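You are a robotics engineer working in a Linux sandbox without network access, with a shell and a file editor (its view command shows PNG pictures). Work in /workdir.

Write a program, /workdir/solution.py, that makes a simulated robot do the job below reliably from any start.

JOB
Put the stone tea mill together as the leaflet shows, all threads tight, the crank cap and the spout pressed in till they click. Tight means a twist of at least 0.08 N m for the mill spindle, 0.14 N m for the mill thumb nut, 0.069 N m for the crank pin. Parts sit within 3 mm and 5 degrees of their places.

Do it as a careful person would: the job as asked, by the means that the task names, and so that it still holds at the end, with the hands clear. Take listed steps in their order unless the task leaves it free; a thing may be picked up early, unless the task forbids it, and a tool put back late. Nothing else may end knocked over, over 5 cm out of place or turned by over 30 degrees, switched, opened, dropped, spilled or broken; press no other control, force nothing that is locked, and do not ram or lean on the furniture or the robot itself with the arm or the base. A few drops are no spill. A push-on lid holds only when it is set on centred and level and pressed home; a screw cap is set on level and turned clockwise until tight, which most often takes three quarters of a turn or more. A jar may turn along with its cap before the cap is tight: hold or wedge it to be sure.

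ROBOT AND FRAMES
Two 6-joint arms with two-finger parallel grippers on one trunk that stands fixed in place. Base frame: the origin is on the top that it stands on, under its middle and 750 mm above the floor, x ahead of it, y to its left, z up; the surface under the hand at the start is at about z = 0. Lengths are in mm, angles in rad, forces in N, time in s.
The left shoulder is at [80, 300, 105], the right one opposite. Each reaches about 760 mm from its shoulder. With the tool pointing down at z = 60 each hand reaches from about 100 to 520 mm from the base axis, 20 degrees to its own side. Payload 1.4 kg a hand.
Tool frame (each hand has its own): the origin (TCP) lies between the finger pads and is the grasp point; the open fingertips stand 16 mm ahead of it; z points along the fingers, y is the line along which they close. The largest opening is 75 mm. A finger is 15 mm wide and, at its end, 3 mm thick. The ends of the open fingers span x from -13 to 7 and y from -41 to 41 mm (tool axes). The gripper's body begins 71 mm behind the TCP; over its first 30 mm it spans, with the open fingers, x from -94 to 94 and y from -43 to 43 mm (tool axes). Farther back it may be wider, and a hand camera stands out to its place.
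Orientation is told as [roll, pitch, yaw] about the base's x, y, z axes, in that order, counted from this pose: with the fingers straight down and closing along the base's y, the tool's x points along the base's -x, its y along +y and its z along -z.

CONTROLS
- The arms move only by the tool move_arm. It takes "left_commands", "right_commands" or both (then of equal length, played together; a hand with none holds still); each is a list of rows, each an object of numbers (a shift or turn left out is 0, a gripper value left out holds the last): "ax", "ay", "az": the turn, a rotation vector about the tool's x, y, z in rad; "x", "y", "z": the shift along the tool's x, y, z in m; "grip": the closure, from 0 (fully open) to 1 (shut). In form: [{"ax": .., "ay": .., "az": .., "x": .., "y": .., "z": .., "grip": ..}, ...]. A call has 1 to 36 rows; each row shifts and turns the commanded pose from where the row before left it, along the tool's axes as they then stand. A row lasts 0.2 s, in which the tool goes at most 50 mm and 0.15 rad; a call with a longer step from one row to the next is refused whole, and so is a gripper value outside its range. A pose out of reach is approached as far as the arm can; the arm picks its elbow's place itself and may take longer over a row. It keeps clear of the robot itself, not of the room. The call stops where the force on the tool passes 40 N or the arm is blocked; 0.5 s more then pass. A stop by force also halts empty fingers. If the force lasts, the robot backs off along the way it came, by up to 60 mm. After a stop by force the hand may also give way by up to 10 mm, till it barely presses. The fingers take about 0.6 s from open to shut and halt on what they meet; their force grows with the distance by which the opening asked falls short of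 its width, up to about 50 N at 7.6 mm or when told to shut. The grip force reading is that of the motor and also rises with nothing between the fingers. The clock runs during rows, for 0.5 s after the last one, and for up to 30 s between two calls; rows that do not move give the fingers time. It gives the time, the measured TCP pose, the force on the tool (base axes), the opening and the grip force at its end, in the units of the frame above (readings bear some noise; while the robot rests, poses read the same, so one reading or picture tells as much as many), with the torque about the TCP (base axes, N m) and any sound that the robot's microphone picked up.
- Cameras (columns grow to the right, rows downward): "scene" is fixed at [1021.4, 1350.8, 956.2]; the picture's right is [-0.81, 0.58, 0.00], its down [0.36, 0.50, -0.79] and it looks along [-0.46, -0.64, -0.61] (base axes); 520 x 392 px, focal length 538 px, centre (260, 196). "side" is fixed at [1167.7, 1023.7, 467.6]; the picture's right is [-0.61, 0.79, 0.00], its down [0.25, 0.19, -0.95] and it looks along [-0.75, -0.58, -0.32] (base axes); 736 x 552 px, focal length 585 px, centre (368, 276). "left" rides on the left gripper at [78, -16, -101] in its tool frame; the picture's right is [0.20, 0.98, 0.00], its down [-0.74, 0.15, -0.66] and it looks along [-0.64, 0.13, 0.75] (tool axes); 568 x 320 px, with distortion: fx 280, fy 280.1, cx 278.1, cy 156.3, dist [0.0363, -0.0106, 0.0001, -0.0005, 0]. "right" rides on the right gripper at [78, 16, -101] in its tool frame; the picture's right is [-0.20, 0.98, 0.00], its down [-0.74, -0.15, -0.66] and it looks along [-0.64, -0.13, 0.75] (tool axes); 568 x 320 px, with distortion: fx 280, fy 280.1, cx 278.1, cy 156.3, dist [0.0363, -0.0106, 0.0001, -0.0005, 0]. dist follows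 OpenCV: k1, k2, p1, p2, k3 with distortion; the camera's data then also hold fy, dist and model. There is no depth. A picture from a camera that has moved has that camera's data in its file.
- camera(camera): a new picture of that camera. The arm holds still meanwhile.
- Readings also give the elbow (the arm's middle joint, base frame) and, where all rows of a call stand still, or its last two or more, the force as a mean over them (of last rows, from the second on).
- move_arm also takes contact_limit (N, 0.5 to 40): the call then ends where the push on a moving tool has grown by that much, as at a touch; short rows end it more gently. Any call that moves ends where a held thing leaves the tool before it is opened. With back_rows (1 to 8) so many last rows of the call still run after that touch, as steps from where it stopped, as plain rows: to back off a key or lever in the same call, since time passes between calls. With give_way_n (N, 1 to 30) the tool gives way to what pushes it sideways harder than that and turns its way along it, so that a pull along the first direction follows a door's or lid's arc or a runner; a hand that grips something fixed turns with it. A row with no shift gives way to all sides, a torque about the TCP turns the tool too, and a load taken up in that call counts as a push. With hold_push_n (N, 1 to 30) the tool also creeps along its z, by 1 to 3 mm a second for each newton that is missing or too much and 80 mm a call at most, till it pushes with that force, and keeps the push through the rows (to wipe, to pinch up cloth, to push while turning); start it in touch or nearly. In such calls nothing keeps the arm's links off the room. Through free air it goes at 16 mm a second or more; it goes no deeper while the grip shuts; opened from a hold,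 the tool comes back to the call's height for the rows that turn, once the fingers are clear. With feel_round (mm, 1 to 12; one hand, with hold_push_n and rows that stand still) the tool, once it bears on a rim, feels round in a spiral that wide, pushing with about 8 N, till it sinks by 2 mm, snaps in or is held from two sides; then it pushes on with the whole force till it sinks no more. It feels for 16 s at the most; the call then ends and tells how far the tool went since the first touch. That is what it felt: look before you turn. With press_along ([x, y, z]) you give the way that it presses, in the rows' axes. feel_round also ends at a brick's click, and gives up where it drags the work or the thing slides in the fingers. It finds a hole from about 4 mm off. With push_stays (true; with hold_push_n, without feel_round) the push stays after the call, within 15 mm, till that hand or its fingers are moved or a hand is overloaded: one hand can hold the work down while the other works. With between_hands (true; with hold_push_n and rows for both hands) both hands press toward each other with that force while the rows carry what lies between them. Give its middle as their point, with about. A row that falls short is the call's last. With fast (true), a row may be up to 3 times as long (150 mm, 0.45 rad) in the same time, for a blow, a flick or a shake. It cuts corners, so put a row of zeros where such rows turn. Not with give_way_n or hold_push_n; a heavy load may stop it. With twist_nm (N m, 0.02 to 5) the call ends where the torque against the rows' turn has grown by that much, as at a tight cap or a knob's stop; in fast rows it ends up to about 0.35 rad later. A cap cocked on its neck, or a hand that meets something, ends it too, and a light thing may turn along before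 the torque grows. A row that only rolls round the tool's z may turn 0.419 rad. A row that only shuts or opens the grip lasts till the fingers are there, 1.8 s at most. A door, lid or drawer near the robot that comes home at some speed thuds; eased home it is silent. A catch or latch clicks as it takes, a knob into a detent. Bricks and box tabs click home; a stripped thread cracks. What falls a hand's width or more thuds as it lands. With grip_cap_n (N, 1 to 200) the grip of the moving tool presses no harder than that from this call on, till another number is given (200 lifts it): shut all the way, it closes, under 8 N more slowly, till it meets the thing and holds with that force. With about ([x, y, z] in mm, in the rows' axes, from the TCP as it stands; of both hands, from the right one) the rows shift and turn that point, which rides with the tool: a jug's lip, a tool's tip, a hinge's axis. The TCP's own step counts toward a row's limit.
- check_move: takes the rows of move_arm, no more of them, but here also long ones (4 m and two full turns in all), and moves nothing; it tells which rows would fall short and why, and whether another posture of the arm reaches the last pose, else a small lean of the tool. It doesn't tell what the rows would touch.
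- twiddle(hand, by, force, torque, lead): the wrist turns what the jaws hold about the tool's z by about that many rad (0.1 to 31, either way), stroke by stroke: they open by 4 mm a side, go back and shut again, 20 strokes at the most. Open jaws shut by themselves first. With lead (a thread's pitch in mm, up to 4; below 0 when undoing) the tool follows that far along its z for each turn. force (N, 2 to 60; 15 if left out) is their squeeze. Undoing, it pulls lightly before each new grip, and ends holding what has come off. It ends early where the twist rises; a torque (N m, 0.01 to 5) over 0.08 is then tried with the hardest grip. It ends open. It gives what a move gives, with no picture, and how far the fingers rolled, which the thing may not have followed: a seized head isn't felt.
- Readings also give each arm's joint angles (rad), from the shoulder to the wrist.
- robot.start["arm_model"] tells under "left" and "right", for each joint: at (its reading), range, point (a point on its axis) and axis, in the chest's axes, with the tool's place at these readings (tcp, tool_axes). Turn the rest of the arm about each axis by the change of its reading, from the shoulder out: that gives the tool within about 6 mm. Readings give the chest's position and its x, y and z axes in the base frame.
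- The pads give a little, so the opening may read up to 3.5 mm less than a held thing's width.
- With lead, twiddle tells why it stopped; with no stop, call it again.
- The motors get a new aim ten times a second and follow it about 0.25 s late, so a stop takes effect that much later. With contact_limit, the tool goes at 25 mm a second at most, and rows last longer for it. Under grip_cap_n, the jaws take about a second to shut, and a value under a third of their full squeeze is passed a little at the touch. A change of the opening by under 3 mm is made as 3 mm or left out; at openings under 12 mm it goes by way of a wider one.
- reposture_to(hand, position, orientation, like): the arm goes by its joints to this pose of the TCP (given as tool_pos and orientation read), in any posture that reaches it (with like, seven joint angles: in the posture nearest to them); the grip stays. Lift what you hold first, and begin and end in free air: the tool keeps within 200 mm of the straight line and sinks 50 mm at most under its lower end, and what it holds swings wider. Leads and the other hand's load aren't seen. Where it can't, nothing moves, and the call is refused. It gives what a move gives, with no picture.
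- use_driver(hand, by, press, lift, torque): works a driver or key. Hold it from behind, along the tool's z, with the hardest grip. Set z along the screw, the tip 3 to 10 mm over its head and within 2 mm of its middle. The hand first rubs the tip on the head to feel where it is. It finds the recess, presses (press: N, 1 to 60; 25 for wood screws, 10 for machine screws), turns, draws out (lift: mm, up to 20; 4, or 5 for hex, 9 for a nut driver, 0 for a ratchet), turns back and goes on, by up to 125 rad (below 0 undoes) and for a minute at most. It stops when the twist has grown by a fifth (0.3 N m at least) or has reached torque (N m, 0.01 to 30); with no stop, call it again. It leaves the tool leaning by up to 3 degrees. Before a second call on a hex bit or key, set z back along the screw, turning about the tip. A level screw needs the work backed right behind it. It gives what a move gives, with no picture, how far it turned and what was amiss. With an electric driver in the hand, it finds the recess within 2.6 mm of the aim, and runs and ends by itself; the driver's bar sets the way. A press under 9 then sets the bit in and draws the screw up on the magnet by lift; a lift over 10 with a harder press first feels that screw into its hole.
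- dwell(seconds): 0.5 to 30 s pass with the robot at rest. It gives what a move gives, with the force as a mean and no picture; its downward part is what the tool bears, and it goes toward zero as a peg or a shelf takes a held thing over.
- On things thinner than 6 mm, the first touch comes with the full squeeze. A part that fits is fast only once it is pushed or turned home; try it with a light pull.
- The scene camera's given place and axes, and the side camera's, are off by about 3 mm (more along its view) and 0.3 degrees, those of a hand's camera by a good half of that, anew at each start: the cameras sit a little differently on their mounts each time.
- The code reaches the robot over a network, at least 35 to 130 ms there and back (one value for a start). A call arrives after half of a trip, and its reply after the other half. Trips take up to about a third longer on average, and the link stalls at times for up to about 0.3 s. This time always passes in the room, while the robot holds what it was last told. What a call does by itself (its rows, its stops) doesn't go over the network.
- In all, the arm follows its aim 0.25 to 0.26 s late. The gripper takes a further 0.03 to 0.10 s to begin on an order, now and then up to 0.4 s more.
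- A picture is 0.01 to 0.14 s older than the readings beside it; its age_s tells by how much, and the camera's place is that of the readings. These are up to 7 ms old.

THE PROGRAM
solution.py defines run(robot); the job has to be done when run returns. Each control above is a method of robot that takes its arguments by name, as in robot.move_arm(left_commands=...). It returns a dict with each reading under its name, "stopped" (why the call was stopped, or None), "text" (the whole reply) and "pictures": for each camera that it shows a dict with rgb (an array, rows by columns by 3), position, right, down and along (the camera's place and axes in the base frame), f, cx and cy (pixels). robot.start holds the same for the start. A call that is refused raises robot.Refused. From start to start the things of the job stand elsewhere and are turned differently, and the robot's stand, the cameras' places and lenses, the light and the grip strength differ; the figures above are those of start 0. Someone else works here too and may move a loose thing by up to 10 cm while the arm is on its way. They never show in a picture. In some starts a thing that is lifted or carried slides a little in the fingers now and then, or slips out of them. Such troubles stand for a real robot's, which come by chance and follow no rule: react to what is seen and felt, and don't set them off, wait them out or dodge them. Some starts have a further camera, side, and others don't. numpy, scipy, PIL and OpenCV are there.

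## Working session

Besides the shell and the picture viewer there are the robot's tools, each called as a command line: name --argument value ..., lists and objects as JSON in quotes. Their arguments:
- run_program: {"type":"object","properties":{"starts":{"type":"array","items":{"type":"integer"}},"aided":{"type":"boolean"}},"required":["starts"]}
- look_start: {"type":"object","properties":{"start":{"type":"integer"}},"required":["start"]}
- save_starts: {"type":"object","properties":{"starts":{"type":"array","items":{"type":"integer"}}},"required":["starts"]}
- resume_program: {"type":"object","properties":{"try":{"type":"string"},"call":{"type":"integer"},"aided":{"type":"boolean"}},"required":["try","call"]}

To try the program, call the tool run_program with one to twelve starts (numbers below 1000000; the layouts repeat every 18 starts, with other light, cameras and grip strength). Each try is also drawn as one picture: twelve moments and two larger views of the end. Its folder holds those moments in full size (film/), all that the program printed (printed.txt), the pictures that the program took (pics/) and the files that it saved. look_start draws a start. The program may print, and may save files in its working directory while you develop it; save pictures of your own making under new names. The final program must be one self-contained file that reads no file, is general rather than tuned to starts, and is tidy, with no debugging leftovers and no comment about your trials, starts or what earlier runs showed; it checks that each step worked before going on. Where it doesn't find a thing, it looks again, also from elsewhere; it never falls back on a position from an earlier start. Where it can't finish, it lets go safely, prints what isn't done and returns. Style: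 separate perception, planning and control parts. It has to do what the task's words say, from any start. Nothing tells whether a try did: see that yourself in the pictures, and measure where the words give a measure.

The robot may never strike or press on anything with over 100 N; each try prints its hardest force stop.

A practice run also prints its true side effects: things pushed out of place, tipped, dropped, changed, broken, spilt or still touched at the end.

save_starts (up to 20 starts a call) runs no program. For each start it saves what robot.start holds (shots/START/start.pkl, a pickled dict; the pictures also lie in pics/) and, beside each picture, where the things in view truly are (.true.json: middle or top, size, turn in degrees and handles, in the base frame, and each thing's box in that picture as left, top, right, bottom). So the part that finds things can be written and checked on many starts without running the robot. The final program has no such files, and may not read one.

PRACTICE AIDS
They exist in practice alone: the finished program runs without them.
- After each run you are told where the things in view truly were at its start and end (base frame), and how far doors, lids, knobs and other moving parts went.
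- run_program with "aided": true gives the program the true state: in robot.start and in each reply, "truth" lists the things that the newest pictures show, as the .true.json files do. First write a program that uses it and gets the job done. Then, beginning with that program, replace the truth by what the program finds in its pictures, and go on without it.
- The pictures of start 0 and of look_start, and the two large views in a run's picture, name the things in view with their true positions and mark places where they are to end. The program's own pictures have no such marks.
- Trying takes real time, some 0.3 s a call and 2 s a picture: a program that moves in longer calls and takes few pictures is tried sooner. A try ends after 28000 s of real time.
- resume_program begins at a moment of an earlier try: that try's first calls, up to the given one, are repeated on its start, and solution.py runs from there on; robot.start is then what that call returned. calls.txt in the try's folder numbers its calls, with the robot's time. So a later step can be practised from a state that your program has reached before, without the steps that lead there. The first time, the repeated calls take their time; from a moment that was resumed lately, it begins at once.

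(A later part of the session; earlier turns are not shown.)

```bash
cd /workdir && cat src/00_head.py src/10_geometry.py src/20_models.py src/25_kinematics.py
```

```text
"""Assemble the stone tea mill in the leaflet's order.

Perception fits edge models of the parts to the pictures and keeps one Kalman estimate of all poses and
of the arms' own errors. Planning picks an arm, a lean and a clear path for each step. Control moves,
feels and checks. Lengths are in mm, angles in rad, forces in N.
"""
import itertools
import re
from collections import Counter
from contextlib import contextmanager, suppress
from dataclasses import dataclass
from functools import cached_property, partial

import cv2
import numpy as np
from scipy.spatial import ConvexHull, Delaunay
from scipy.spatial.transform import Rotation

UP = np.array([0.0, 0.0, 1.0])
DOWN = np.diag([-1.0, 1.0, -1.0])
DEG = np.pi / 180


class Trouble(Exception):
    """A step did not go as it should."""


class Blocked(Trouble):
    """An arm could not make a move."""
# ======================================================================================================
# Geometry
# ======================================================================================================

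def turn(vector):
    return Rotation.from_rotvec(np.asarray(vector, float)).as_matrix()


def turn_vector(matrix):
    return Rotation.from_matrix(matrix).as_rotvec()


def pose(axes=None, place=(0, 0, 0)):
    result = np.eye(4)
    result[:3, 3] = place
    if axes is not None:
        result[:3, :3] = axes
    return result


def shift(x=0.0, y=0.0, z=0.0):
    return pose(None, (x, y, z))


def upright(x=0.0, y=0.0, z=0.0, yaw=0.0):
    return pose(turn(UP * yaw), (x, y, z))


def nudge(twist):
    return pose(turn(twist[3:]), twist[:3])


def inverse(frame):
    return pose(frame[:3, :3].T, -frame[:3, :3].T @ frame[:3, 3])


def carry(frame, points):
    return np.asarray(points, float) @ frame[:3, :3].T + frame[:3, 3]


def adjoint(frame):
    """The matrix that takes a twist (shift, turn) in this frame to one about the base's origin."""
    axes = frame[:3, :3]
    return np.block([[axes, np.cross(frame[:3, 3], axes.T).T], [np.zeros((3, 3)), axes]])


def blend(start, end, share):
    axes = turn(share * turn_vector(end[:3, :3] @ start[:3, :3].T)) @ start[:3, :3]
    return pose(axes, start[:3, 3] + share * (end[:3, 3] - start[:3, 3]))


def separation(start, end):
    """The distance and the angle between two poses."""
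    return (np.linalg.norm(end[:3, 3] - start[:3, 3]),
            np.linalg.norm(turn_vector(start[:3, :3].T @ end[:3, :3])))


def straight(start, end, step=30.0, angle=0.12):
    """Poses along the straight way from start (left out) to end."""
    length, swing = separation(start, end)
    count = int(max(1, np.ceil(length / step), np.ceil(swing / angle)))
    return [blend(start, end, k / count) for k in range(1, count + 1)]


def yaw_of(frame):
    return np.arctan2(frame[1, 0] - frame[0, 1], frame[0, 0] + frame[1, 1])


def tilt_of(frame):
    return np.arccos(np.clip(frame[2, 2], -1, 1))


def wrap(angle):
    return (angle + np.pi) % (2 * np.pi) - np.pi


def unit(vectors):
    return vectors / (np.linalg.norm(vectors, axis=-1, keepdims=True) + 1e-12)


def line_points(start, end, step):
    """Points spread along a line, with its direction at each."""
    count = max(1, int(np.linalg.norm(end - start) / step + 0.37))
    shares = (np.arange(count) + 0.5) / count
    return start + shares[:, None] * (end - start), np.tile(unit(end - start), (count, 1))


def ball_round(points):
    """The middle and the radius of a ball that holds the points."""
    middle = (points.min(0) + points.max(0)) / 2
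    return middle, np.linalg.norm(points - middle, axis=1).max()


class Lathe:
    """A turned solid, given by its (radius, height) profile from the foot up the outside.

    rings and sides pick the profile's corners and stretches that show as edges, tints overrides the colour
    of single stretches, and gap leaves out the rings' sector around +x.
    """

    def __init__(self, colour, profile, rings=None, sides=None, at=(0, 0), gap=0.0, tints=None, shiny=False):
        self.profile = np.array(profile, float)
        self.at = np.array([*at, 0.0])
        self.gap, self.shiny = gap, shiny
        steps = np.diff(self.profile, axis=0)
        self.rising = np.flatnonzero(steps[:, 1] > 0)
        self.rings = np.flatnonzero(self.profile[:, 0] > 0) if rings is None else rings
        self.sides = self.rising if sides is None else sides
        shade = np.where(steps[:, 1] < 0, 0.3, 0.55)
        light = shade + (1 - shade) * np.maximum(-unit(steps)[:, 0], 0)
        self.colours = light[:, None] * np.array(colour, float)
        for index, tint in (tints or {}).items():
            self.colours[index] = tint
        angles = np.arange(8) * np.pi / 4
        self.corners = np.vstack([np.c_[r * np.cos(angles), r * np.sin(angles), np.full(8, z)]
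                                  for r, z in self.profile if r > 0]) + self.at
        self.middle, self.size = ball_round(self.corners)

    def curves(self, eye, step):
        """The edges as seen from eye, each as points and tangents."""
        for radius, height in self.profile[self.rings]:
            count = max(12, int(2 * np.pi * radius / step))
            angles = (np.arange(count) + 0.5) * 2 * np.pi / count - np.pi
            angles = angles[np.abs(angles) >= self.gap]
            cos, sin = np.cos(angles), np.sin(angles)
            yield np.c_[radius * cos, radius * sin, height + 0 * cos] + self.at, np.c_[-sin, cos, 0 * cos]
        x, y, z = eye - self.at
        for index in self.sides:
            (r0, z0), (r1, z1) = self.profile[index:index + 2]
            cosine = (r0 - (r1 - r0) / (z1 - z0) * (z0 - z)) / max(np.hypot(x, y), 1e-6)
            if abs(cosine) < 0.98:
                for angle in np.arctan2(y, x) + np.arccos(cosine) * np.array([1, -1]):
                    out = np.array([np.cos(angle), np.sin(angle), 0])
                    yield line_points(self.at + r0 * out + z0 * UP, self.at + r1 * out + z1 * UP, step)

    def hit(self, eye, rays):
        """How far along each ray the surface is met, and its colour there."""
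        x, y, z = eye - self.at
        rise = np.where(np.abs(rays[:, 2]) < 1e-9, 1e-9, rays[:, 2])
        flat, mixed, square = rays[:, 0] ** 2 + rays[:, 1] ** 2, x * rays[:, 0] + y * rays[:, 1], x * x + y * y
        reach = np.full((len(self.profile) - 1, len(rays)), np.inf)
        for index, ((r0, z0), (r1, z1)) in enumerate(zip(self.profile, self.profile[1:])):
            if z0 == z1:
                t = (z0 - z) / rise
                r2 = square + t * (2 * mixed + t * flat)
                reach[index] = np.where((t > 0) & ((r2 - r0 * r0) * (r2 - r1 * r1) <= 0), t, np.inf)
                continue
            slope = (r1 - r0) / (z1 - z0)
            radius = r0 + slope * (z - z0)
            a, b = flat - (slope * rise) ** 2, mixed - radius * slope * rise
            a = np.where(np.abs(a) < 1e-9, 1e-9, a)
            disc = b * b - a * (square - radius ** 2)
            root = np.sqrt(np.maximum(disc, 0))
            for t in ((-b - root) / a, (-b + root) / a):
                height = z + t * rise
                met = (disc > 0) & (t > 0) & ((height - z0) * (height - z1) <= 0)
                reach[index] = np.where(met, np.minimum(reach[index], t), reach[index])
        return reach.min(0), self.colours[reach.argmin(0)]

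    def distance(self, points):
        """How far each point lies outside the solid's envelope."""
        radial = np.hypot(points[..., 0] - self.at[0], points[..., 1] - self.at[1])
        result = np.full(radial.shape, np.inf)
        for index in self.rising:
            (r0, z0), (r1, z1) = self.profile[index:index + 2]
            out, over = radial - max(r0, r1), np.maximum(z0 - points[..., 2], points[..., 2] - z1)
            result = np.minimum(result, np.where((out > 0) & (over > 0), np.hypot(out, over),
                                                 np.maximum(out, over)))
        return result


class Hull:
    """A convex solid, given by its corners; lines picks the pairs of them that show as edges."""

    shiny = False

    def __init__(self, colour, corners, lines=()):
        self.corners, self.lines = np.array(corners, float), lines
        self.middle, self.size = ball_round(self.corners)
        self.planes = np.unique(np.round(ConvexHull(self.corners).equations, 6), axis=0)
        self.colours = (0.55 + 0.45 * np.maximum(self.planes[:, 2], 0))[:, None] * np.array(colour, float)

    def curves(self, eye, step):
        return (line_points(self.corners[a], self.corners[b], step) for a, b in self.lines)

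    def hit(self, eye, rays):
        facing = rays @ self.planes[:, :3].T
        facing = np.where(np.abs(facing) < 1e-9, 1e-9, facing)
        t = -(self.planes[:, :3] @ eye + self.planes[:, 3]) / facing
        entries = np.where(facing < 0, t, -np.inf)
        entry, leave = entries.max(1), np.where(facing > 0, t, np.inf).min(1)
        return np.where((entry < leave) & (entry > 0), entry, np.inf), self.colours[entries.argmax(1)]

    def distance(self, points):
        return (points @ self.planes[:, :3].T + self.planes[:, 3]).max(-1)


TOP_LINES = ((4, 5), (5, 6), (6, 7), (7, 4))


def box(colour, xs, ys, zs, lines=TOP_LINES):
    outline = ((xs[0], ys[0]), (xs[1], ys[0]), (xs[1], ys[1]), (xs[0], ys[1]))
    return Hull(colour, [(x, y, z) for z in zs for x, y in outline], lines)
# ======================================================================================================
# What the things look like. Each stands on its origin; the mill's origin is under its axis, +x to the bowl.
# ======================================================================================================

STONE, WOOD, BRASS, STEEL = (165, 172, 178), (225, 180, 120), (215, 170, 55), (200, 203, 210)
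COPPER, CLAY, ROSEWOOD, CHINA = (205, 105, 50), (175, 105, 90), (150, 80, 70), (205, 208, 200)
BAMBOO, BLACK, PAPER, TABLE = (200, 185, 105), (30, 30, 33), (225, 225, 220), (75, 68, 58)
SPOUT = "bamboo spout"


def spout_wall(side):
    outline = ((-32.5, 0), (32.5, 0), (32.5, 4), (13.7, 18), (-32.5, 18))
    return Hull(BAMBOO, [(x, side * y, z) for y in (8, 11) for x, z in outline],
                ((2, 3), (3, 4), (4, 0), (5, 6), (6, 7), (7, 8), (8, 9), (9, 5), (4, 9)))


SHAPES = {
    "mill base": [
        box(WOOD, (-85, 165), (-82, 82), (0, 17.4)),
        Lathe(STONE, [(52, 17.4), (52, 56), (77.5, 62.5), (77.5, 79.6), (70.1, 79.6), (67.4, 68.2), (47.8, 68.2)],
              rings=[0, 2, 3, 4, 5, 6], sides=[0, 2], gap=0.3, tints={5: (130, 135, 140)}),
        Lathe(STONE, [(47.8, 68.2), (47.8, 100), (0, 100)], rings=[1]),
        Lathe(STEEL, [(1.85, 100), (1.85, 110.2), (0, 110.2)], rings=[1], tints={1: (225, 228, 235)}, shiny=True),
        Lathe((175, 135, 85), [(21.3, 17.45), (0, 17.45)], at=(124, 0)),
        box(STONE, (77.5, 87.7), (-13.6, 13.6), (55, 63.3), TOP_LINES[:3])],
    "peg board": [box(WOOD, (-62.3, 62.3), (-97.2, 97.2), (0, 10))],
    "mill spindle": [
        Lathe(STEEL, [(6.85, 0), (6.85, 45), (3, 45), (3, 59.3), (0, 59.3)], rings=[0, 1, 3],
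              tints={0: (140, 115, 85), 2: (125, 128, 135)}, shiny=True)],
    "brass sleeve": [
        Lathe(BRASS, [(10.75, 0), (10.75, 39.8), (7.6, 39.8), (7.6, 0)], rings=[0, 1, 2],
              tints={0: (170, 105, 25), 2: (60, 30, 8)}, shiny=True)],
    "runner stone": [
        Lathe(STONE, [(48, 0), (48, 29.1), (46.3, 31.1), (21.3, 31.1)], rings=[0, 1]),
        Lathe(BRASS, [(21.3, 31.1), (21.3, 46), (16.65, 46), (16.65, 31.1), (11.3, 31.1), (11.3, 46), (8.2, 46),
                      (8.2, 0)], rings=[0, 1, 2, 5, 6], sides=[0],
              tints={0: (130, 110, 45), 2: (40, 30, 8), 3: (40, 30, 8), 4: (60, 48, 15), 6: (40, 30, 8)})],
    "crank": [
        box(WOOD, (-93, -47), (-11.7, 11.7), (8.7, 24),
            ((4, 5), (6, 7), (7, 4), (0, 1), (2, 3), (3, 0), (0, 4), (3, 7))),
        Lathe(STEEL, [(1.9, 24), (1.9, 35), (0, 35)], rings=[1], at=(-80.6, 0), tints={1: (235, 238, 245)},
              shiny=True)],
    "mill thumb nut": [
        Lathe(BRASS, [(7, 0), (7, 4.5), (13, 4.5), (13, 16.6), (11.7, 17), (0, 17)], rings=[2, 3], sides=[2],
              tints={0: (90, 55, 10), 2: (160, 100, 20), 3: (215, 175, 60), 4: (225, 190, 70)})],
    "crank pin": [
        Lathe(STEEL, [(9, 0), (9, 12.3), (5.9, 12.3), (5.9, 56.1), (3, 56.1), (3, 65.1), (0, 65.1)],
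              tints={0: (140, 115, 85), 2: (140, 115, 85), 4: (130, 115, 100)}, shiny=True)],
    "crank grip": [
        Lathe(ROSEWOOD, [(11.8, 0), (11.8, 44), (6.4, 44), (6.4, 0)], rings=[0, 1, 2], tints={2: (35, 18, 15)})],
    "crank cap": [Lathe(BLACK, [(9.8, 0), (9.8, 10.5), (8.75, 13.6), (6, 16), (0, 16)])],
    "copper hopper": [
        Lathe(COPPER, [(25.4, 0), (25.4, 14.3), (30, 30.8), (30, 50), (26.6, 50), (22.6, 0)], rings=[0, 3, 4],
              tints={4: (55, 18, 6)})],
    "hopper lid": [
        Lathe(CLAY, [(26, 0), (26, 7), (30, 7), (30, 12.5), (8, 14.4), (8, 21), (9.8, 21), (9.8, 31), (8.3, 33.2),
                     (0, 33.2)], rings=[2, 3, 4, 7, 8], sides=[2, 4, 6])],
    "powder bowl": [
        Lathe(CHINA, [(19.3, 0), (19.3, 8), (23.5, 9), (27.3, 15.5), (29, 23), (29, 34), (25.6, 34), (25, 18), (17, 9),
                      (0, 9)], rings=[0, 2, 3, 4, 5, 6], sides=[0, 2, 3, 4],
              tints={6: (130, 132, 125), 7: (140, 142, 135), 8: (150, 152, 145)})],
    "powder sieve": [
        Lathe(STEEL, [(24, 0), (24, 6), (29, 6), (29, 18), (26.1, 18), (26.1, 9), (21, 9), (21, 3), (0, 3)],
              rings=[2, 3, 4], sides=[2], tints={0: (60, 60, 62), 2: (70, 68, 68), 4: (130, 133, 140)}, shiny=True)],
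    SPOUT: [spout_wall(1), spout_wall(-1), box((165, 150, 85), (-32.5, 32.5), (-8, 8), (0, 4.3), ((5, 6), (7, 4)))],
    "paper cup": [Lathe(PAPER, [(30, 0), (46.2, 147.5), (45, 147.5), (28, 6), (0, 6)], rings=[0, 1],
                        tints={2: (165, 165, 158)})],
    "leaflet": [Hull(PAPER, [(x, y + back, z) for back in (0, 3) for x, y, z in
                             ((-210.5, -96.5, 4), (210.5, -96.5, 4), (210.5, 53, 266), (-210.5, 53, 266))],
                     ((0, 1), (1, 2), (2, 3), (3, 0)))],
}

# The patch by which a thing is spotted: its colour in the pictures, its middle and its radius.
# A core is a smaller patch of another colour within it.
PATCHES = {
    "leaflet": ((195, 203, 205), (0, -25, 130), 110), "mill base": ((205, 178, 135), (105, 0, 17), 55),
    "peg board": ((205, 178, 135), (0, 0, 10), 60), "runner stone": ((172, 182, 192), (0, 0, 36), 48),
    "paper cup": ((160, 168, 165), (0, 0, 100), 38), "copper hopper": ((72, 35, 14), (0, 0, 33), 25),
    "hopper lid": ((170, 123, 109), (0, 0, 14), 25), "powder bowl": ((165, 176, 177), (0, 0, 25), 24),
    "powder sieve": ((150, 164, 176), (0, 0, 13), 24), SPOUT: ((160, 153, 110), (0, 0, 10), 11),
    "mill spindle": ((148, 128, 98), (0, 0, 25), 7), "brass sleeve": ((155, 115, 55), (0, 0, 22), 10),
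    "mill thumb nut": ((215, 196, 116), (0, 0, 12), 10), "crank pin": ((157, 140, 113), (0, 0, 28), 7),
    "crank grip": ((115, 78, 60), (0, 0, 24), 11), "crank cap": ((70, 72, 75), (0, 0, 9), 8)}
CORES = {"runner stone": ((170, 156, 97), 19)}
SHAPES["other paper cup"], PATCHES["other paper cup"] = SHAPES["paper cup"], PATCHES["paper cup"]

BYSTANDERS = ("leaflet", "paper cup", "other paper cup")
TURNED = ("leaflet", "mill base", "peg board", "runner stone", SPOUT)
PEGS = {"brass sleeve": (34, 68, 10), "crank grip": (34, 0, 10), "crank cap": (34, -68, 10),
        "mill spindle": (-34, 68, 10), "crank pin": (-34, 0, 10), "mill thumb nut": (-34, -68, 10)}

# A finger's sections from the tip back, in the tool's frame: z, the span in x, the thickness.
FINGER = np.array([(15.2, -4.3, 6.3, 2.4), (12, -7.7, 7.2, 2.6), (-2, -19.4, 7.1, 5.2), (-12, -26.1, 7.1, 6.9),
                   (-30, -38.7, 7.7, 13.8), (-52, -88, 7.2, 23.5), (-62, -88, 7.2, 23.5)])
FULL_GAP = 75.0


def finger_shape(gap):
    """The open fingers as their own camera sees them."""
    def section(side, z, back, front, thickness):
        return [(x, side * (gap / 2 + y), z) for x, y in ((back, 0), (front, 0), (front, thickness), (back, 1))]

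    return [Hull(BLACK, section(side, *FINGER[k]) + section(side, *FINGER[k + 1]),
                 [(2, 6)] + [(0, 4)] * (k < 4) + [(0, 1), (1, 2)] * (k == 0))
            for side in (1, -1) for k in range(5)]


def hand_shape(gap, margin=1.5):
    """What the hand hides from its own camera."""
    def section(side, z, back, front, thickness):
        return [(x, side * (gap / 2 + y), z + margin) for x in (back - margin, front + margin)
                for y in (-margin, thickness + margin)]

    return [box(BLACK, (-90, 22), (-70, 70), (-90, -61), ())] + [
        Hull(BLACK, section(side, *near) + section(side, *far))
        for side in (1, -1) for near, far in zip(FINGER[[0, 1, 3, 4, 5]], FINGER[[1, 3, 4, 5, 6]])]


def hand_spheres(gap, mount):
    """The room that a hand takes up, as rows of x, y, z and radius in the tool's frame."""
    camera = mount @ shift(z=-13)
    spheres = [(*camera[:3, 3], 15), (58, 0, -114, 12), (38, 0, -117, 12), (15, 0, -120, 16)]
    spheres += [(*carry(camera, corner), 7) for corner in itertools.product((-7.5, 7.5), repeat=3)]
    spheres += [(x, y, -80, 24) for x in (-72, -44, -14) for y in (-40, 0, 40)]
    spheres += [(-44, 0, z, 40) for z in (-115, -145)]
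    for z in (15.2, 9, 2, -6, -14, -22, -30, -41, -52):
        back, front, thickness = (np.interp(-z, -FINGER[:, 0], column) for column in FINGER.T[1:])
        spheres += [(x, side * (gap / 2 + y), z, -3 * (z > 5)) for side in (1, -1) for y in (0, thickness)
                    for x in np.linspace(back, front, 2 + int((front - back) / 18))]
    return np.array(spheres, float)
class Kinematics:
    """One arm's joints: a turn about the vertical, three pitch joints, the wrist's yaw and the roll."""

    def __init__(self, start, side):
        model = start["arm_model"][side]
        used = [i for i, axis in enumerate(model["axis"]) if np.linalg.norm(axis) > 0.5]
        chest = np.array(start["chest position"], float)
        self.rest = np.array(model["at"], float)[used]
        self.low, self.high = np.array(model["range"], float)[used].T
        self.points = np.array(model["point"], float)[used] + chest
        self.axes = unit(np.array(model["axis"], float)[used])
        self.tool = pose(Rotation.from_matrix(np.array(model["tool_axes"]).T).as_matrix(), model["tcp"] + chest)
        self.base = self.points[0, :2]
        self.level = np.r_[0, self.rest[1:4], np.pi / 2, 0]
        self.level[3] -= turn_vector(self.forward(self.level)[0][:3, :3] @ DOWN)[1]
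        tool, points, axes = self.forward(self.level)
        self.signs = np.sign(axes[range(6), (2, 1, 1, 1, 0, 2)])
        wrist = np.array([points[5, 0], points[5, 1], points[4, 2]])
        self.wrist = carry(inverse(tool), wrist)
        plane = [complex(p[0] - self.base[0], p[2]) for p in (*points[1:4], wrist)]
        self.shoulder, self.links = plane[0], np.diff(plane)

    def forward(self, angles):
        """The tool's pose, and a point on each joint's axis with its direction."""
        frame, points, axes = np.eye(4), [], []
        for point, axis, swing in zip(self.points, self.axes, turn(self.axes * (angles - self.rest)[:, None])):
            points.append(carry(frame, point))
            axes.append(frame[:3, :3] @ axis)
            frame = frame @ pose(swing, point - swing @ point)
        return frame @ self.tool, np.array(points), np.array(axes)

    def solve(self, tools):
        """The joint angles for one pose or many, and how far the elbow is from its limits (below 0: beyond)."""
        x, y, z = np.moveaxis(tools[..., :3, :3] @ self.wrist + tools[..., :3, 3] - (*self.base, 0), -1, 0)
        heading = np.arctan2(y, x)
        m, cos, sin = tools[..., :3, :3] @ DOWN, np.cos(heading)[..., None], np.sin(heading)[..., None]
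        ahead, aside = cos * m[..., 0, :] + sin * m[..., 1, :], cos * m[..., 1, :] - sin * m[..., 0, :]
        pitch, yaw = np.arctan2(ahead[..., 2], m[..., 2, 2]), -np.arcsin(np.clip(aside[..., 2], -1, 1))
        roll = np.arctan2(aside[..., 0], aside[..., 1])
        upper, fore, neck = self.links
        span = np.hypot(x, y) + 1j * z - neck * np.exp(-1j * pitch) - self.shoulder
        cosine = (abs(span) ** 2 - abs(upper) ** 2 - abs(fore) ** 2) / (2 * abs(upper) * abs(fore))
        elbow = np.angle(fore / upper) + np.arccos(np.clip(cosine, -1, 1))
        shoulder = -np.angle(span / (upper + fore * np.exp(-1j * elbow)))
        swings = np.stack([heading, shoulder, elbow, pitch - shoulder - elbow, yaw, roll], -1)
        return self.level + self.signs * swings, 3 * (1 - abs(cosine))

    def margin(self, angles):
        return np.minimum(angles - self.low, self.high - angles).min(-1)

    def spheres(self, angles):
        """The room that the links take up at each row of angles, as x, y, z and radius."""
        swings = (angles - self.level) * self.signs
        bends = np.exp(-1j * np.cumsum(swings[:, 1:4], axis=1))
        joints = self.shoulder + np.c_[np.zeros(len(angles)), np.cumsum(self.links * bends, axis=1)]
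        shares = np.linspace(0.25, 1, 4)
        plane = np.hstack([joints[:, [k]] + shares * (joints[:, [k + 1]] - joints[:, [k]]) for k in range(3)])
        return np.stack([self.base[0] + plane.real * np.cos(swings[:, :1]),
                         self.base[1] + plane.real * np.sin(swings[:, :1]), plane.imag, 0 * plane.imag + 50], -1)
```

```bash
cd /workdir && cat src/30_perception.py
```

```text
# ======================================================================================================
# Perception
# ======================================================================================================

class Filter:
    """One Gaussian over all that is uncertain: the arms' errors, the cameras' mounts, the things' poses."""

    def __init__(self):
        self.mean, self.cov = np.zeros(0), np.zeros((0, 0))

    def add(self, sigmas):
        block = slice(len(self.mean), len(self.mean) + len(sigmas))
        self.mean, self.cov = np.pad(self.mean, (0, len(sigmas))), np.pad(self.cov, (0, len(sigmas)))
        self.renew(block, sigmas)
        return block

    def renew(self, block, sigmas, rows=None):
        """Start a block anew, as the given combination of the present errors plus noise."""
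        rows = np.zeros((len(sigmas), len(self.mean))) if rows is None else rows
        shared = rows @ self.cov
        self.mean[block] = 0
        self.cov[block, :], self.cov[:, block] = shared, shared.T
        self.cov[block, block] = shared @ rows.T + np.diag(np.square(sigmas))

    def loosen(self, block, sigmas, keep=1.0):
        """Let a block fade by the factor keep and take on noise."""
        keep = np.broadcast_to(keep, len(sigmas))
        self.mean[block] *= keep
        self.cov[block, :] *= keep[:, None]
        self.cov[:, block] *= keep
        self.cov[block, block] += np.diag(np.square(sigmas))


def spread(across, along, tilt, yaw):
    """The sigmas of a pose's six errors."""
    return np.array([across, across, along, tilt, tilt, yaw], float)


class Frame:
    """Something with an uncertain pose, which rides on its parent (None: the table)."""

    def __init__(self, estimate):
        self.estimate, self.block = estimate, estimate.add(np.zeros(6))
        self.parent, self.nominal = None, None

    @property
    def local(self):
        return self.nominal @ nudge(self.estimate.mean[self.block])

    @property
    def pose(self):
        return self.local if self.parent is None else self.parent.pose @ self.local

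    def slopes(self):
        """How the pose moves with each entry of the filter, as twists about the base's origin."""
        rows = np.zeros((6, len(self.estimate.mean))) if self.parent is None else self.parent.slopes()
        rows[:, self.block] += adjoint(self.pose)
        return rows

    def put(self, parent, local, sigmas):
        self.parent, self.nominal = parent, local
        self.estimate.renew(self.block, sigmas)

    def hand_to(self, parent, sigmas):
        """Ride on another parent from now on, keeping what is known."""
        here, rows = self.pose, self.slopes() - (0 if parent is None else parent.slopes())
        self.parent, self.nominal = parent, here if parent is None else inverse(parent.pose) @ here
        self.estimate.renew(self.block, sigmas, adjoint(inverse(here)) @ rows)

    def loosen(self, sigmas, about=None, twist=None):
        """Allow for a chance move, and make a guessed one, along the own axes or those of a frame given in
        the parent's."""
        about = np.eye(4) if about is None else inverse(self.local) @ about
        root = adjoint(about) * sigmas
        self.estimate.cov[self.block, self.block] += root @ root.T
        if twist is not None:
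            self.nominal = self.local @ about @ nudge(twist) @ inverse(about)
            self.estimate.mean[self.block] = 0

    def rides_on(self, other):
        """Whether it rides on another frame, or on any of a class of them."""
        return (other in (self.parent, type(self.parent))
                or isinstance(self.parent, Frame) and self.parent.rides_on(other))


class Thing(Frame):
    """A rigid thing. One that is lost keeps its last pose, as an obstacle, until it is found again. Its haunts
    are the places on other things that are made for it, as pairs of a thing and a pose on it."""

    LOST, SIGHTED, SURE = range(3)

    def __init__(self, estimate, name, shape):
        super().__init__(estimate)
        self.name, self.shape, self.trust = name, shape, Thing.LOST
        self.handled, self.haunts = False, []
        self.corners = np.vstack([solid.corners for solid in shape])
        self.middle, self.size = ball_round(self.corners)
        self.outline = self.corners[ConvexHull(self.corners).vertices]

    @property
    def known(self):
        return self.nominal is not None and (not isinstance(self.parent, Thing) or self.parent.known)

    @property
    def lost(self):
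        return self.trust == Thing.LOST or isinstance(self.parent, Thing) and self.parent.lost

    def distance(self, points):
        """How far each point lies outside the thing."""
        local = carry(inverse(self.pose), points)
        return np.min([solid.distance(local) for solid in self.shape], 0)


class Tool:
    """Where a hand truly is: its reading, put right by the joints' offsets, sag and play, and the stand."""

    PLAY = np.array([0.002, 0.0015, 0.0015, 0.0015, 0.002, 0.003])
    parent = None

    def __init__(self, estimate, kinematics, reading):
        self.estimate, self.kinematics = estimate, kinematics
        self.stand = estimate.add(spread(5, 5, 0.008, 0.008))
        self.joints = estimate.add([0.03] * 6 + [0.02] * 3 + [0.006] * 3)
        self.play = estimate.add(self.PLAY)
        self.reading, self.angles = reading, kinematics.solve(reading)[0]
        self.load = 0.0

    def read(self, reading):
        angles = self.kinematics.solve(reading)[0]
        keep = 0.95 * np.exp(-np.abs(angles - self.angles) / 0.04)
        self.estimate.loosen(self.play, self.PLAY * np.sqrt(1 - keep ** 2), keep)
        self.reading, self.angles = reading, angles

    def _layout(self, angles):
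        """The joints' twists, and how each joint's error follows from the filter's entries."""
        tool, points, axes = self.kinematics.forward(angles)
        levers = np.cross(tool[:3, 3] - points, -UP)
        sag = np.diag((levers * axes).sum(1) / 400)[:, 1:4]
        return tool, np.c_[np.cross(points, axes), axes].T, np.c_[np.eye(6), sag, sag * self.load]

    def _error(self, angles):
        tool, _, mix = self._layout(angles)
        mean = self.estimate.mean
        bent = self.kinematics.forward(angles + mix @ mean[self.joints] + mean[self.play])[0]
        base = shift(*self.kinematics.base)
        return base @ nudge(mean[self.stand]) @ inverse(base) @ bent @ inverse(tool)

    @property
    def pose(self):
        return self._error(self.angles) @ self.reading

    def slopes(self):
        _, twists, mix = self._layout(self.angles)
        rows = np.zeros((6, len(self.estimate.mean)))
        rows[:, self.stand] = adjoint(shift(*self.kinematics.base))
        rows[:, self.joints], rows[:, self.play] = twists @ mix, twists
        return rows

    def angles_for(self, true_poses):
        """The true joint angles for many poses, and by how much their readings stay within the ranges."""
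        mean, base = self.estimate.mean, shift(*self.kinematics.base)
        angles, stretch = self.kinematics.solve(base @ nudge(-mean[self.stand]) @ inverse(base) @ true_poses)
        readings = angles - mean[self.joints][:6] - np.r_[0, 0.7 * mean[self.joints][6:9], 0, 0]
        return angles, np.minimum(stretch, self.kinematics.margin(readings))

    def reading_for(self, true_pose, rounds=3):
        """What the readings will be when the hand is truly at this pose."""
        reading = true_pose
        for _ in range(rounds):
            reading = inverse(self._error(self.kinematics.solve(reading)[0])) @ true_pose
        return reading


def picture_pose(picture):
    axes = np.array([picture["right"], picture["down"], picture["along"]], float).T
    return pose(Rotation.from_matrix(axes).as_matrix(), picture["position"])


class View:
    """A picture with its lens, the camera's frame and the hand in front of it, if any."""

    def __init__(self, picture, camera, hand=None):
        self.rgb = picture["rgb"]
        self.image = cv2.GaussianBlur(self.rgb.astype(np.float32), (0, 0), 0.7)
        self.size = np.array(self.rgb.shape[1::-1])
        self.focal = np.array([picture["f"], picture.get("fy", picture["f"])], float)
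        self.centre = np.array([picture["cx"], picture["cy"]]) - 0.5
        self.lens = np.array(picture.get("dist", np.zeros(5)), float)
        self.camera, self.hand = camera, hand
        self._gradients = {}

    @cached_property
    def clear(self):
        """Which pixels the hand leaves free."""
        pixels = np.mgrid[2:self.size[1]:4, 2:self.size[0]:4][::-1]
        hidden = np.zeros(pixels.shape[1:], np.uint8)
        if self.hand:
            mount = self.camera.local
            rays = self.rays(pixels.reshape(2, -1).T) @ mount[:3, :3].T
            hidden[:] = np.isfinite(cast([(self.hand, np.eye(4))], mount[:3, 3], rays)[0]).reshape(hidden.shape)
        return cv2.resize(cv2.dilate(hidden, np.ones((3, 3))), tuple(self.size), interpolation=cv2.INTER_NEAREST) == 0

    def pixels(self, camera, points):
        """Where points of the room show, with the camera at this pose."""
        return self.project((points - camera[:3, 3]) @ camera[:3, :3])

    def covers(self, camera, points, margin=3):
        """Which points of the room lie in the picture and not behind the hand."""
        pixels = self.pixels(camera, points)
        x, y = np.moveaxis(pixels.clip(0, self.size - 1).astype(int), -1, 0)
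        return ((points - camera[:3, 3]) @ camera[:3, 2] > 50) & self.inside(pixels, margin) & self.clear[y, x]

    def sharpness(self, camera, points):
        """How many pixels a level millimetre spans at each point, with the camera at this pose; 0 where unseen."""
        rays = points - camera[:3, 3]
        length = np.linalg.norm(rays, axis=1)
        steepness = np.maximum(-rays[:, 2] / length - 0.3, 0) / 0.7
        return self.focal[0] / length * np.sqrt(steepness) * self.covers(camera, points, 22)

    def gradients(self, level):
        """The colour gradients along x and y of the picture halved so many times."""
        if level not in self._gradients:
            image = self.image
            for _ in range(level):
                image = cv2.pyrDown(image)
            self._gradients[level] = [cv2.Sobel(image, cv2.CV_32F, *order, scale=1 / 8) for order in ((1, 0), (0, 1))]
        return self._gradients[level]

    def project(self, points):
        """The pixels of points given in the camera's frame."""
        x, y = np.moveaxis(points[..., :2] / np.maximum(points[..., 2:], 1.0), -1, 0)
        k1, k2, p1, p2, k3 = self.lens
        r2 = np.minimum(x * x + y * y, 2.5)
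        gain = 1 + r2 * (k1 + r2 * (k2 + r2 * k3))
        bent = x * gain + 2 * p1 * x * y + p2 * (r2 + 2 * x * x), y * gain + p1 * (r2 + 2 * y * y) + 2 * p2 * x * y
        return np.stack(bent, -1) * self.focal + self.centre

    def rays(self, pixels):
        """The directions of pixels in the camera's frame."""
        matrix = np.array([[self.focal[0], 0, self.centre[0]], [0, self.focal[1], self.centre[1]], [0, 0, 1]])
        flat = cv2.undistortPoints(np.array(pixels, float).reshape(-1, 1, 2), matrix, self.lens)[:, 0]
        return np.c_[flat, np.ones(len(flat))]

    def inside(self, pixels, margin=3):
        return ((pixels > margin) & (pixels < self.size - 1 - margin)).all(-1)

    def read(self, pixels):
        """The colours at a 2-D array of pixels."""
        pixels = pixels.astype(np.float32)
        return cv2.remap(self.image, pixels[..., 0], pixels[..., 1], cv2.INTER_LINEAR,
                         borderMode=cv2.BORDER_REPLICATE)


def cast(bodies, eye, rays):
    """For each ray: how far it gets among the (shape, pose) bodies, the colour it meets and the body's number."""
    reach, owner = np.full(len(rays), np.inf), np.full(len(rays), -1)
    colour, squares = np.tile(np.array(TABLE, float), (len(rays), 1)), (rays ** 2).sum(1)
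    for number, (shape, frame) in enumerate(bodies):
        local_eye, local_rays = carry(inverse(frame), eye), rays @ frame[:3, :3]
        for solid in shape:
            apart = solid.middle - local_eye
            near = np.flatnonzero(apart @ apart - (local_rays @ apart) ** 2 / squares < solid.size ** 2)
            if len(near):
                t, met = solid.hit(local_eye, local_rays[near])
                nearer = t < reach[near]
                near = near[nearer]
                reach[near], colour[near], owner[near] = t[nearer], met[nearer], number
    return reach, colour, owner


class Edges:
    """The points at which a shape should show edges in a view, and the step in colour expected at each."""

    def __init__(self, view, camera, shape, frame, bodies, mask=None, spacing=5.0):
        """bodies holds all that stands in the view, the shape too; mask is a body that only hides."""
        eye, to_camera = camera[:3, 3], inverse(camera)
        step = spacing * max(np.linalg.norm(frame[:3, 3] - eye), 100) / view.focal[0]
        step = min(step, max(step / 2, max(solid.size for solid in shape) / 10))
        local_eye = carry(inverse(frame), eye)
        curves = [(*curve, solid.shiny) for solid in shape for curve in solid.curves(local_eye, step)]
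        counts = [len(curve[0]) for curve in curves]
        points = carry(frame, np.vstack([curve[0] for curve in curves]))
        seen = carry(to_camera, points)
        pixels = view.project(seen)
        index = np.flatnonzero((seen[:, 2] > 20) & view.inside(pixels))
        points, pixels = points[index], pixels[index]
        tangents = np.vstack([curve[1] for curve in curves])[index] @ frame[:3, :3].T

        rays = points - eye
        length = np.linalg.norm(rays, axis=1, keepdims=True)
        across = unit(np.cross(rays, tangents))
        aside = across * 1.2 * length / view.focal[0]
        bodies = bodies + ([mask] if mask else [])
        reach, colour, owner = cast(bodies, eye, np.vstack([rays, rays + aside, rays - aside]))
        reach, colour, owner = reach.reshape(3, -1), np.sqrt(colour).reshape(3, -1, 3), owner.reshape(3, -1)
        change = colour[1] - colour[2]
        good = (reach[0] > 1 - 2 / length[:, 0]) & (np.linalg.norm(change, axis=1) > 1)
        if mask:
            good &= (owner != len(bodies) - 1).all(0)

        normals = unit(view.project(carry(to_camera, points + 0.5 * tangents)) - pixels) @ [[0, 1], [-1, 0]]
        scale = ((view.project(carry(to_camera, points + 0.1 * across)) - pixels) * normals).sum(1)[:, None] / 0.1
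        pull = across * np.abs(scale)
        self.points, self.pixels, self.normals = points[good], pixels[good], (normals * np.sign(scale))[good]
        self.slopes = np.c_[pull, np.cross(points, pull)][good]
        self.change = unit(change)[good]
        self.curve = np.repeat(np.arange(len(curves)), counts)[index][good]
        shiny = np.repeat([curve[2] for curve in curves], counts)[index]
        self.doubt = np.maximum(0.5 * shiny, 0.25 * (owner[1] != owner[2]))[good]

    def __len__(self):
        return len(self.pixels)

    def measure(self, view, sigma, offset=(0, 0)):
        """How far along its normal each edge truly lies, and how clearly it shows (0 to 1)."""
        half = np.ceil(min(2.5 * sigma + 1, 10))
        steps = np.arange(-half - 1, half + 1.01, 0.5)
        line = (self.pixels + offset)[:, None] + steps[:, None] * self.normals[:, None]
        along = (self.normals @ [[0, 1], [-1, 0]])[:, None]
        colours = sum(view.read(line + a * along) for a in (-1.2, 0, 1.2)) / 3
        change = colours[:, 2:] - colours[:, :-2]
        agreed, size = np.einsum("nmc,nc->nm", change, self.change), np.linalg.norm(change, axis=2)
        strength = np.maximum(np.where(agreed > 0, (agreed + size) / 2, 0), size * self.doubt[:, None])
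        before, middle, after = strength[:, :-2], strength[:, 1:-1], strength[:, 2:]
        peaks = np.where((middle > before) & (middle >= after) & (middle > 3), middle, 0)
        places = steps[2:-2] + 0.25 * (before - after) / np.minimum(before - 2 * middle + after, -1e-6) * (peaks > 0)
        best = np.arange(len(self)), (np.tanh(peaks / 25) / (1 + (places / (2 * sigma)) ** 2)).argmax(1)
        return places[best], np.tanh(peaks[best] / 15)

    def information(self, misses, weights):
        """The normal equations for the shape's twist; each curve may lie a little off as a whole."""
        weighted = self.slopes * weights[:, None]
        matrix, vector = weighted.T @ self.slopes, weighted.T @ misses
        for curve in np.unique(self.curve):
            own = self.curve == curve
            total, slope = weights[own].sum() + 1 / 0.25 ** 2, weighted[own].sum(0)
            matrix -= np.outer(slope, slope) / total
            vector -= slope * (weights[own] @ misses[own]) / total
        return matrix, vector

    def scores(self, view, radius, most=120, level=0):
        """How well the edges match the (halved) picture at each shift of up to radius of its pixels."""
        gradients = view.gradients(level)
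        total = np.zeros((2 * radius + 1, 2 * radius + 1), np.float32)
        chosen = np.linspace(0, len(self) - 1, min(most, len(self))).astype(int)
        for i in chosen:
            low = np.round(self.pixels[i] / 2 ** level).astype(int) - radius
            (x0, y0), (x1, y1) = np.maximum(low, 0), np.minimum(low + 2 * radius + 1, gradients[0].shape[1::-1])
            gx, gy = (g[y0:y1, x0:x1] @ self.change[i].astype(np.float32) for g in gradients)
            nx, ny = self.normals[i].tolist()
            across = nx * gx + ny * gy
            strength = np.maximum(across, -self.doubt[i] * across) - np.abs(ny * gx - nx * gy)
            total[y0 - low[1]:y1 - low[1], x0 - low[0]:x1 - low[0]] += np.tanh(np.maximum(strength, 0) / 8)
        return total / len(chosen)


class Scene:
    """The things on the table, and their fitting to pictures."""

    FLOOR = spread(0.1, 0.1, 0.002, 0.002)

    def __init__(self):
        self.estimate = Filter()
        self.things = {name: Thing(self.estimate, name, shape) for name, shape in SHAPES.items()}
        self["crank"].put(self["runner stone"], np.eye(4), np.zeros(6))
        for name, place in PEGS.items():
            self[name].haunts.append((self["peg board"], shift(*place)))
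            self[name].put(*self[name].haunts[0], spread(0.4, 0.1, 0.005, 0))
        for name in ("crank", *PEGS):
            self[name].trust = Thing.SURE

    def __getitem__(self, name):
        return self.things[name]

    @property
    def known(self):
        return [thing for thing in self.things.values() if thing.known]

    @property
    def found(self):
        return [thing for thing in self.things.values() if not thing.lost]

    def family(self, thing):
        """A thing and all that rides on it."""
        return [thing] + [other for other in self.things.values() if other.rides_on(thing) and other.trust]

    @property
    def state(self):
        frames = [(thing, thing.parent, thing.nominal, thing.trust) for thing in self.things.values()]
        return self.estimate.mean.copy(), self.estimate.cov.copy(), frames

    @state.setter
    def state(self, state):
        self.estimate.mean, self.estimate.cov = state[0].copy(), state[1].copy()
        for thing, *values in state[2]:
            thing.parent, thing.nominal, thing.trust = values

    def in_view(self, view):
        to_camera, things = inverse(view.camera.pose), []
        slopes = view.size / 2 / view.focal
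        for thing in self.found:
            seen = carry(to_camera @ thing.pose, thing.middle)
            if np.all(np.abs(seen[:2]) - slopes * seen[2] < thing.size * np.hypot(1, slopes)):
                things.append(thing)
        return things

    def open_to(self, eye, points, but=(), tolerance=25):
        """Which points no thing hides from the eye."""
        rays = points - eye
        reach = cast([(thing.shape, thing.pose) for thing in self.found if thing not in but], eye, rays)[0]
        return reach > 1 - tolerance / np.linalg.norm(rays, axis=1)

    def ground(self, places):
        """The height of what lies at each place, and which thing that is (None: the table)."""
        eye, things = 1e5 * UP, [thing for thing in self.found if not thing.rides_on(Tool)]
        reach, _, owner = cast([(thing.shape, thing.pose) for thing in things], eye, places * (1, 1, 0) - eye)
        return eye[2] * (1 - np.minimum(reach, 1)), [(things + [None])[number] for number in owner]

    def edges(self, view, things, spacing=5.0):
        camera = view.camera.pose
        bodies = {thing: (thing.shape, thing.pose) for thing in self.in_view(view) + things}
        mask = view.hand and (view.hand, view.camera.parent.pose)
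        return {thing: Edges(view, camera, *bodies[thing], list(bodies.values()), mask, spacing) for thing in things}

    def observe(self, view, things, least=0.4, near=False):
        """Fit things to a picture. Return the share of matched edges of those that showed enough of them;
        the estimate takes in only the things whose share is at least as asked. near: they lie within a few
        pixels of where they are drawn."""
        estimate, shares = self.estimate, {}
        prior = estimate.mean.copy()
        edges = {thing: e for thing, e in self.edges(view, things).items() if len(e) >= 12}
        starts = {thing: (np.zeros(2), 2.5) if near else self._first_guess(view, thing, e)
                  for thing, e in edges.items()}
        while edges:
            cov, found = self._fit(view, edges, starts, prior)
            shares.update(found)
            worst = min(found, key=found.get)
            if found[worst] >= least:
                estimate.cov = cov
                break
            estimate.mean = prior.copy()
            del edges[worst]
        return shares

    def choose(self, view, things, guesses, least):
        """Fit things as they are, and unless that fits well also after each guess at how they moved, which has
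        to fit clearly better. Keep the best fit if its share is at least as asked, and return that share;
        1 if the picture doesn't show them."""
        before = best = self.state
        top = 0.0
        for guess in [None, *guesses]:
            if guess:
                guess()
            shares = list(self.observe(view, things, 0).values()) or [0 if guess else 1]
            if np.mean(shares) - 0.1 * bool(guess) > top:
                top, best = np.mean(shares) - 0.1 * bool(guess), self.state
            self.state = before
            if top > 0.75:
                break
        if top >= least:
            self.state = best
        return top

    def _first_guess(self, view, thing, edges):
        """A thing's likely shift in the picture, and how many pixels its edges may be off from there."""
        slopes = edges.slopes @ (thing.slopes() - view.camera.slopes())
        sigma = np.sqrt(np.percentile(((slopes @ self.estimate.cov) * slopes).sum(1), 85))
        if sigma < 2:
            return np.zeros(2), max(sigma, 0.8)
        radius = int(min(3 * sigma, 70))
        scores = cv2.GaussianBlur(edges.scores(view, radius), (0, 0), 1.0 if sigma < 8 else 1.5)
        grid = np.mgrid[-radius:radius + 1, -radius:radius + 1]
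        scores *= 1 - 0.02 * (grid ** 2).sum(0) / sigma ** 2
        best = np.unravel_index(scores.argmax(), scores.shape)
        return np.array(best[::-1], float) - radius, min(1 + sigma / 5, 3.0)

    def _fit(self, view, edges, starts, prior):
        """An iterated Kalman update. It moves the mean and returns the new covariance and the shares."""
        estimate, things = self.estimate, list(edges)
        rounds = 6 if max(sigma for _, sigma in starts.values()) > 1.5 else 4
        for step in range(rounds):
            edges = self.edges(view, things) if step else edges
            size, shares = 6 * len(things), {}
            matrix, floor, vector = np.zeros((size, size)), np.zeros((size, size)), np.zeros(size)
            for number, thing in enumerate(things):
                offset, sigma = starts[thing]
                offset, sigma = offset * (step == 0), sigma * (0.45 / sigma) ** (step / (rounds - 1))
                if len(edges[thing]) < 6:
                    shares[thing] = 0.0
                    continue
                misses, clarity = edges[thing].measure(view, sigma, offset)
                weights = clarity / (sigma ** 2 + misses ** 2)
                own = slice(6 * number, 6 * number + 6)
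                matrix[own, own], vector[own] = edges[thing].information(misses + edges[thing].normals @ offset,
                                                                         weights)
                root = adjoint(thing.pose) * self.FLOOR
                floor[own, own] = root @ root.T
                shares[thing] = float(np.mean((clarity > 0) & (np.abs(misses) < 0.9)))
            camera = view.camera.slopes()
            rows = np.vstack([thing.slopes() - camera for thing in things])
            shared = estimate.cov @ rows.T
            gain = shared @ np.linalg.inv(np.eye(size) + matrix @ (rows @ shared + floor))
            estimate.mean = prior + gain @ (vector + matrix @ rows @ (estimate.mean - prior))
        cov = estimate.cov - gain @ matrix @ shared.T
        return (cov + cov.T) / 2, shares
```

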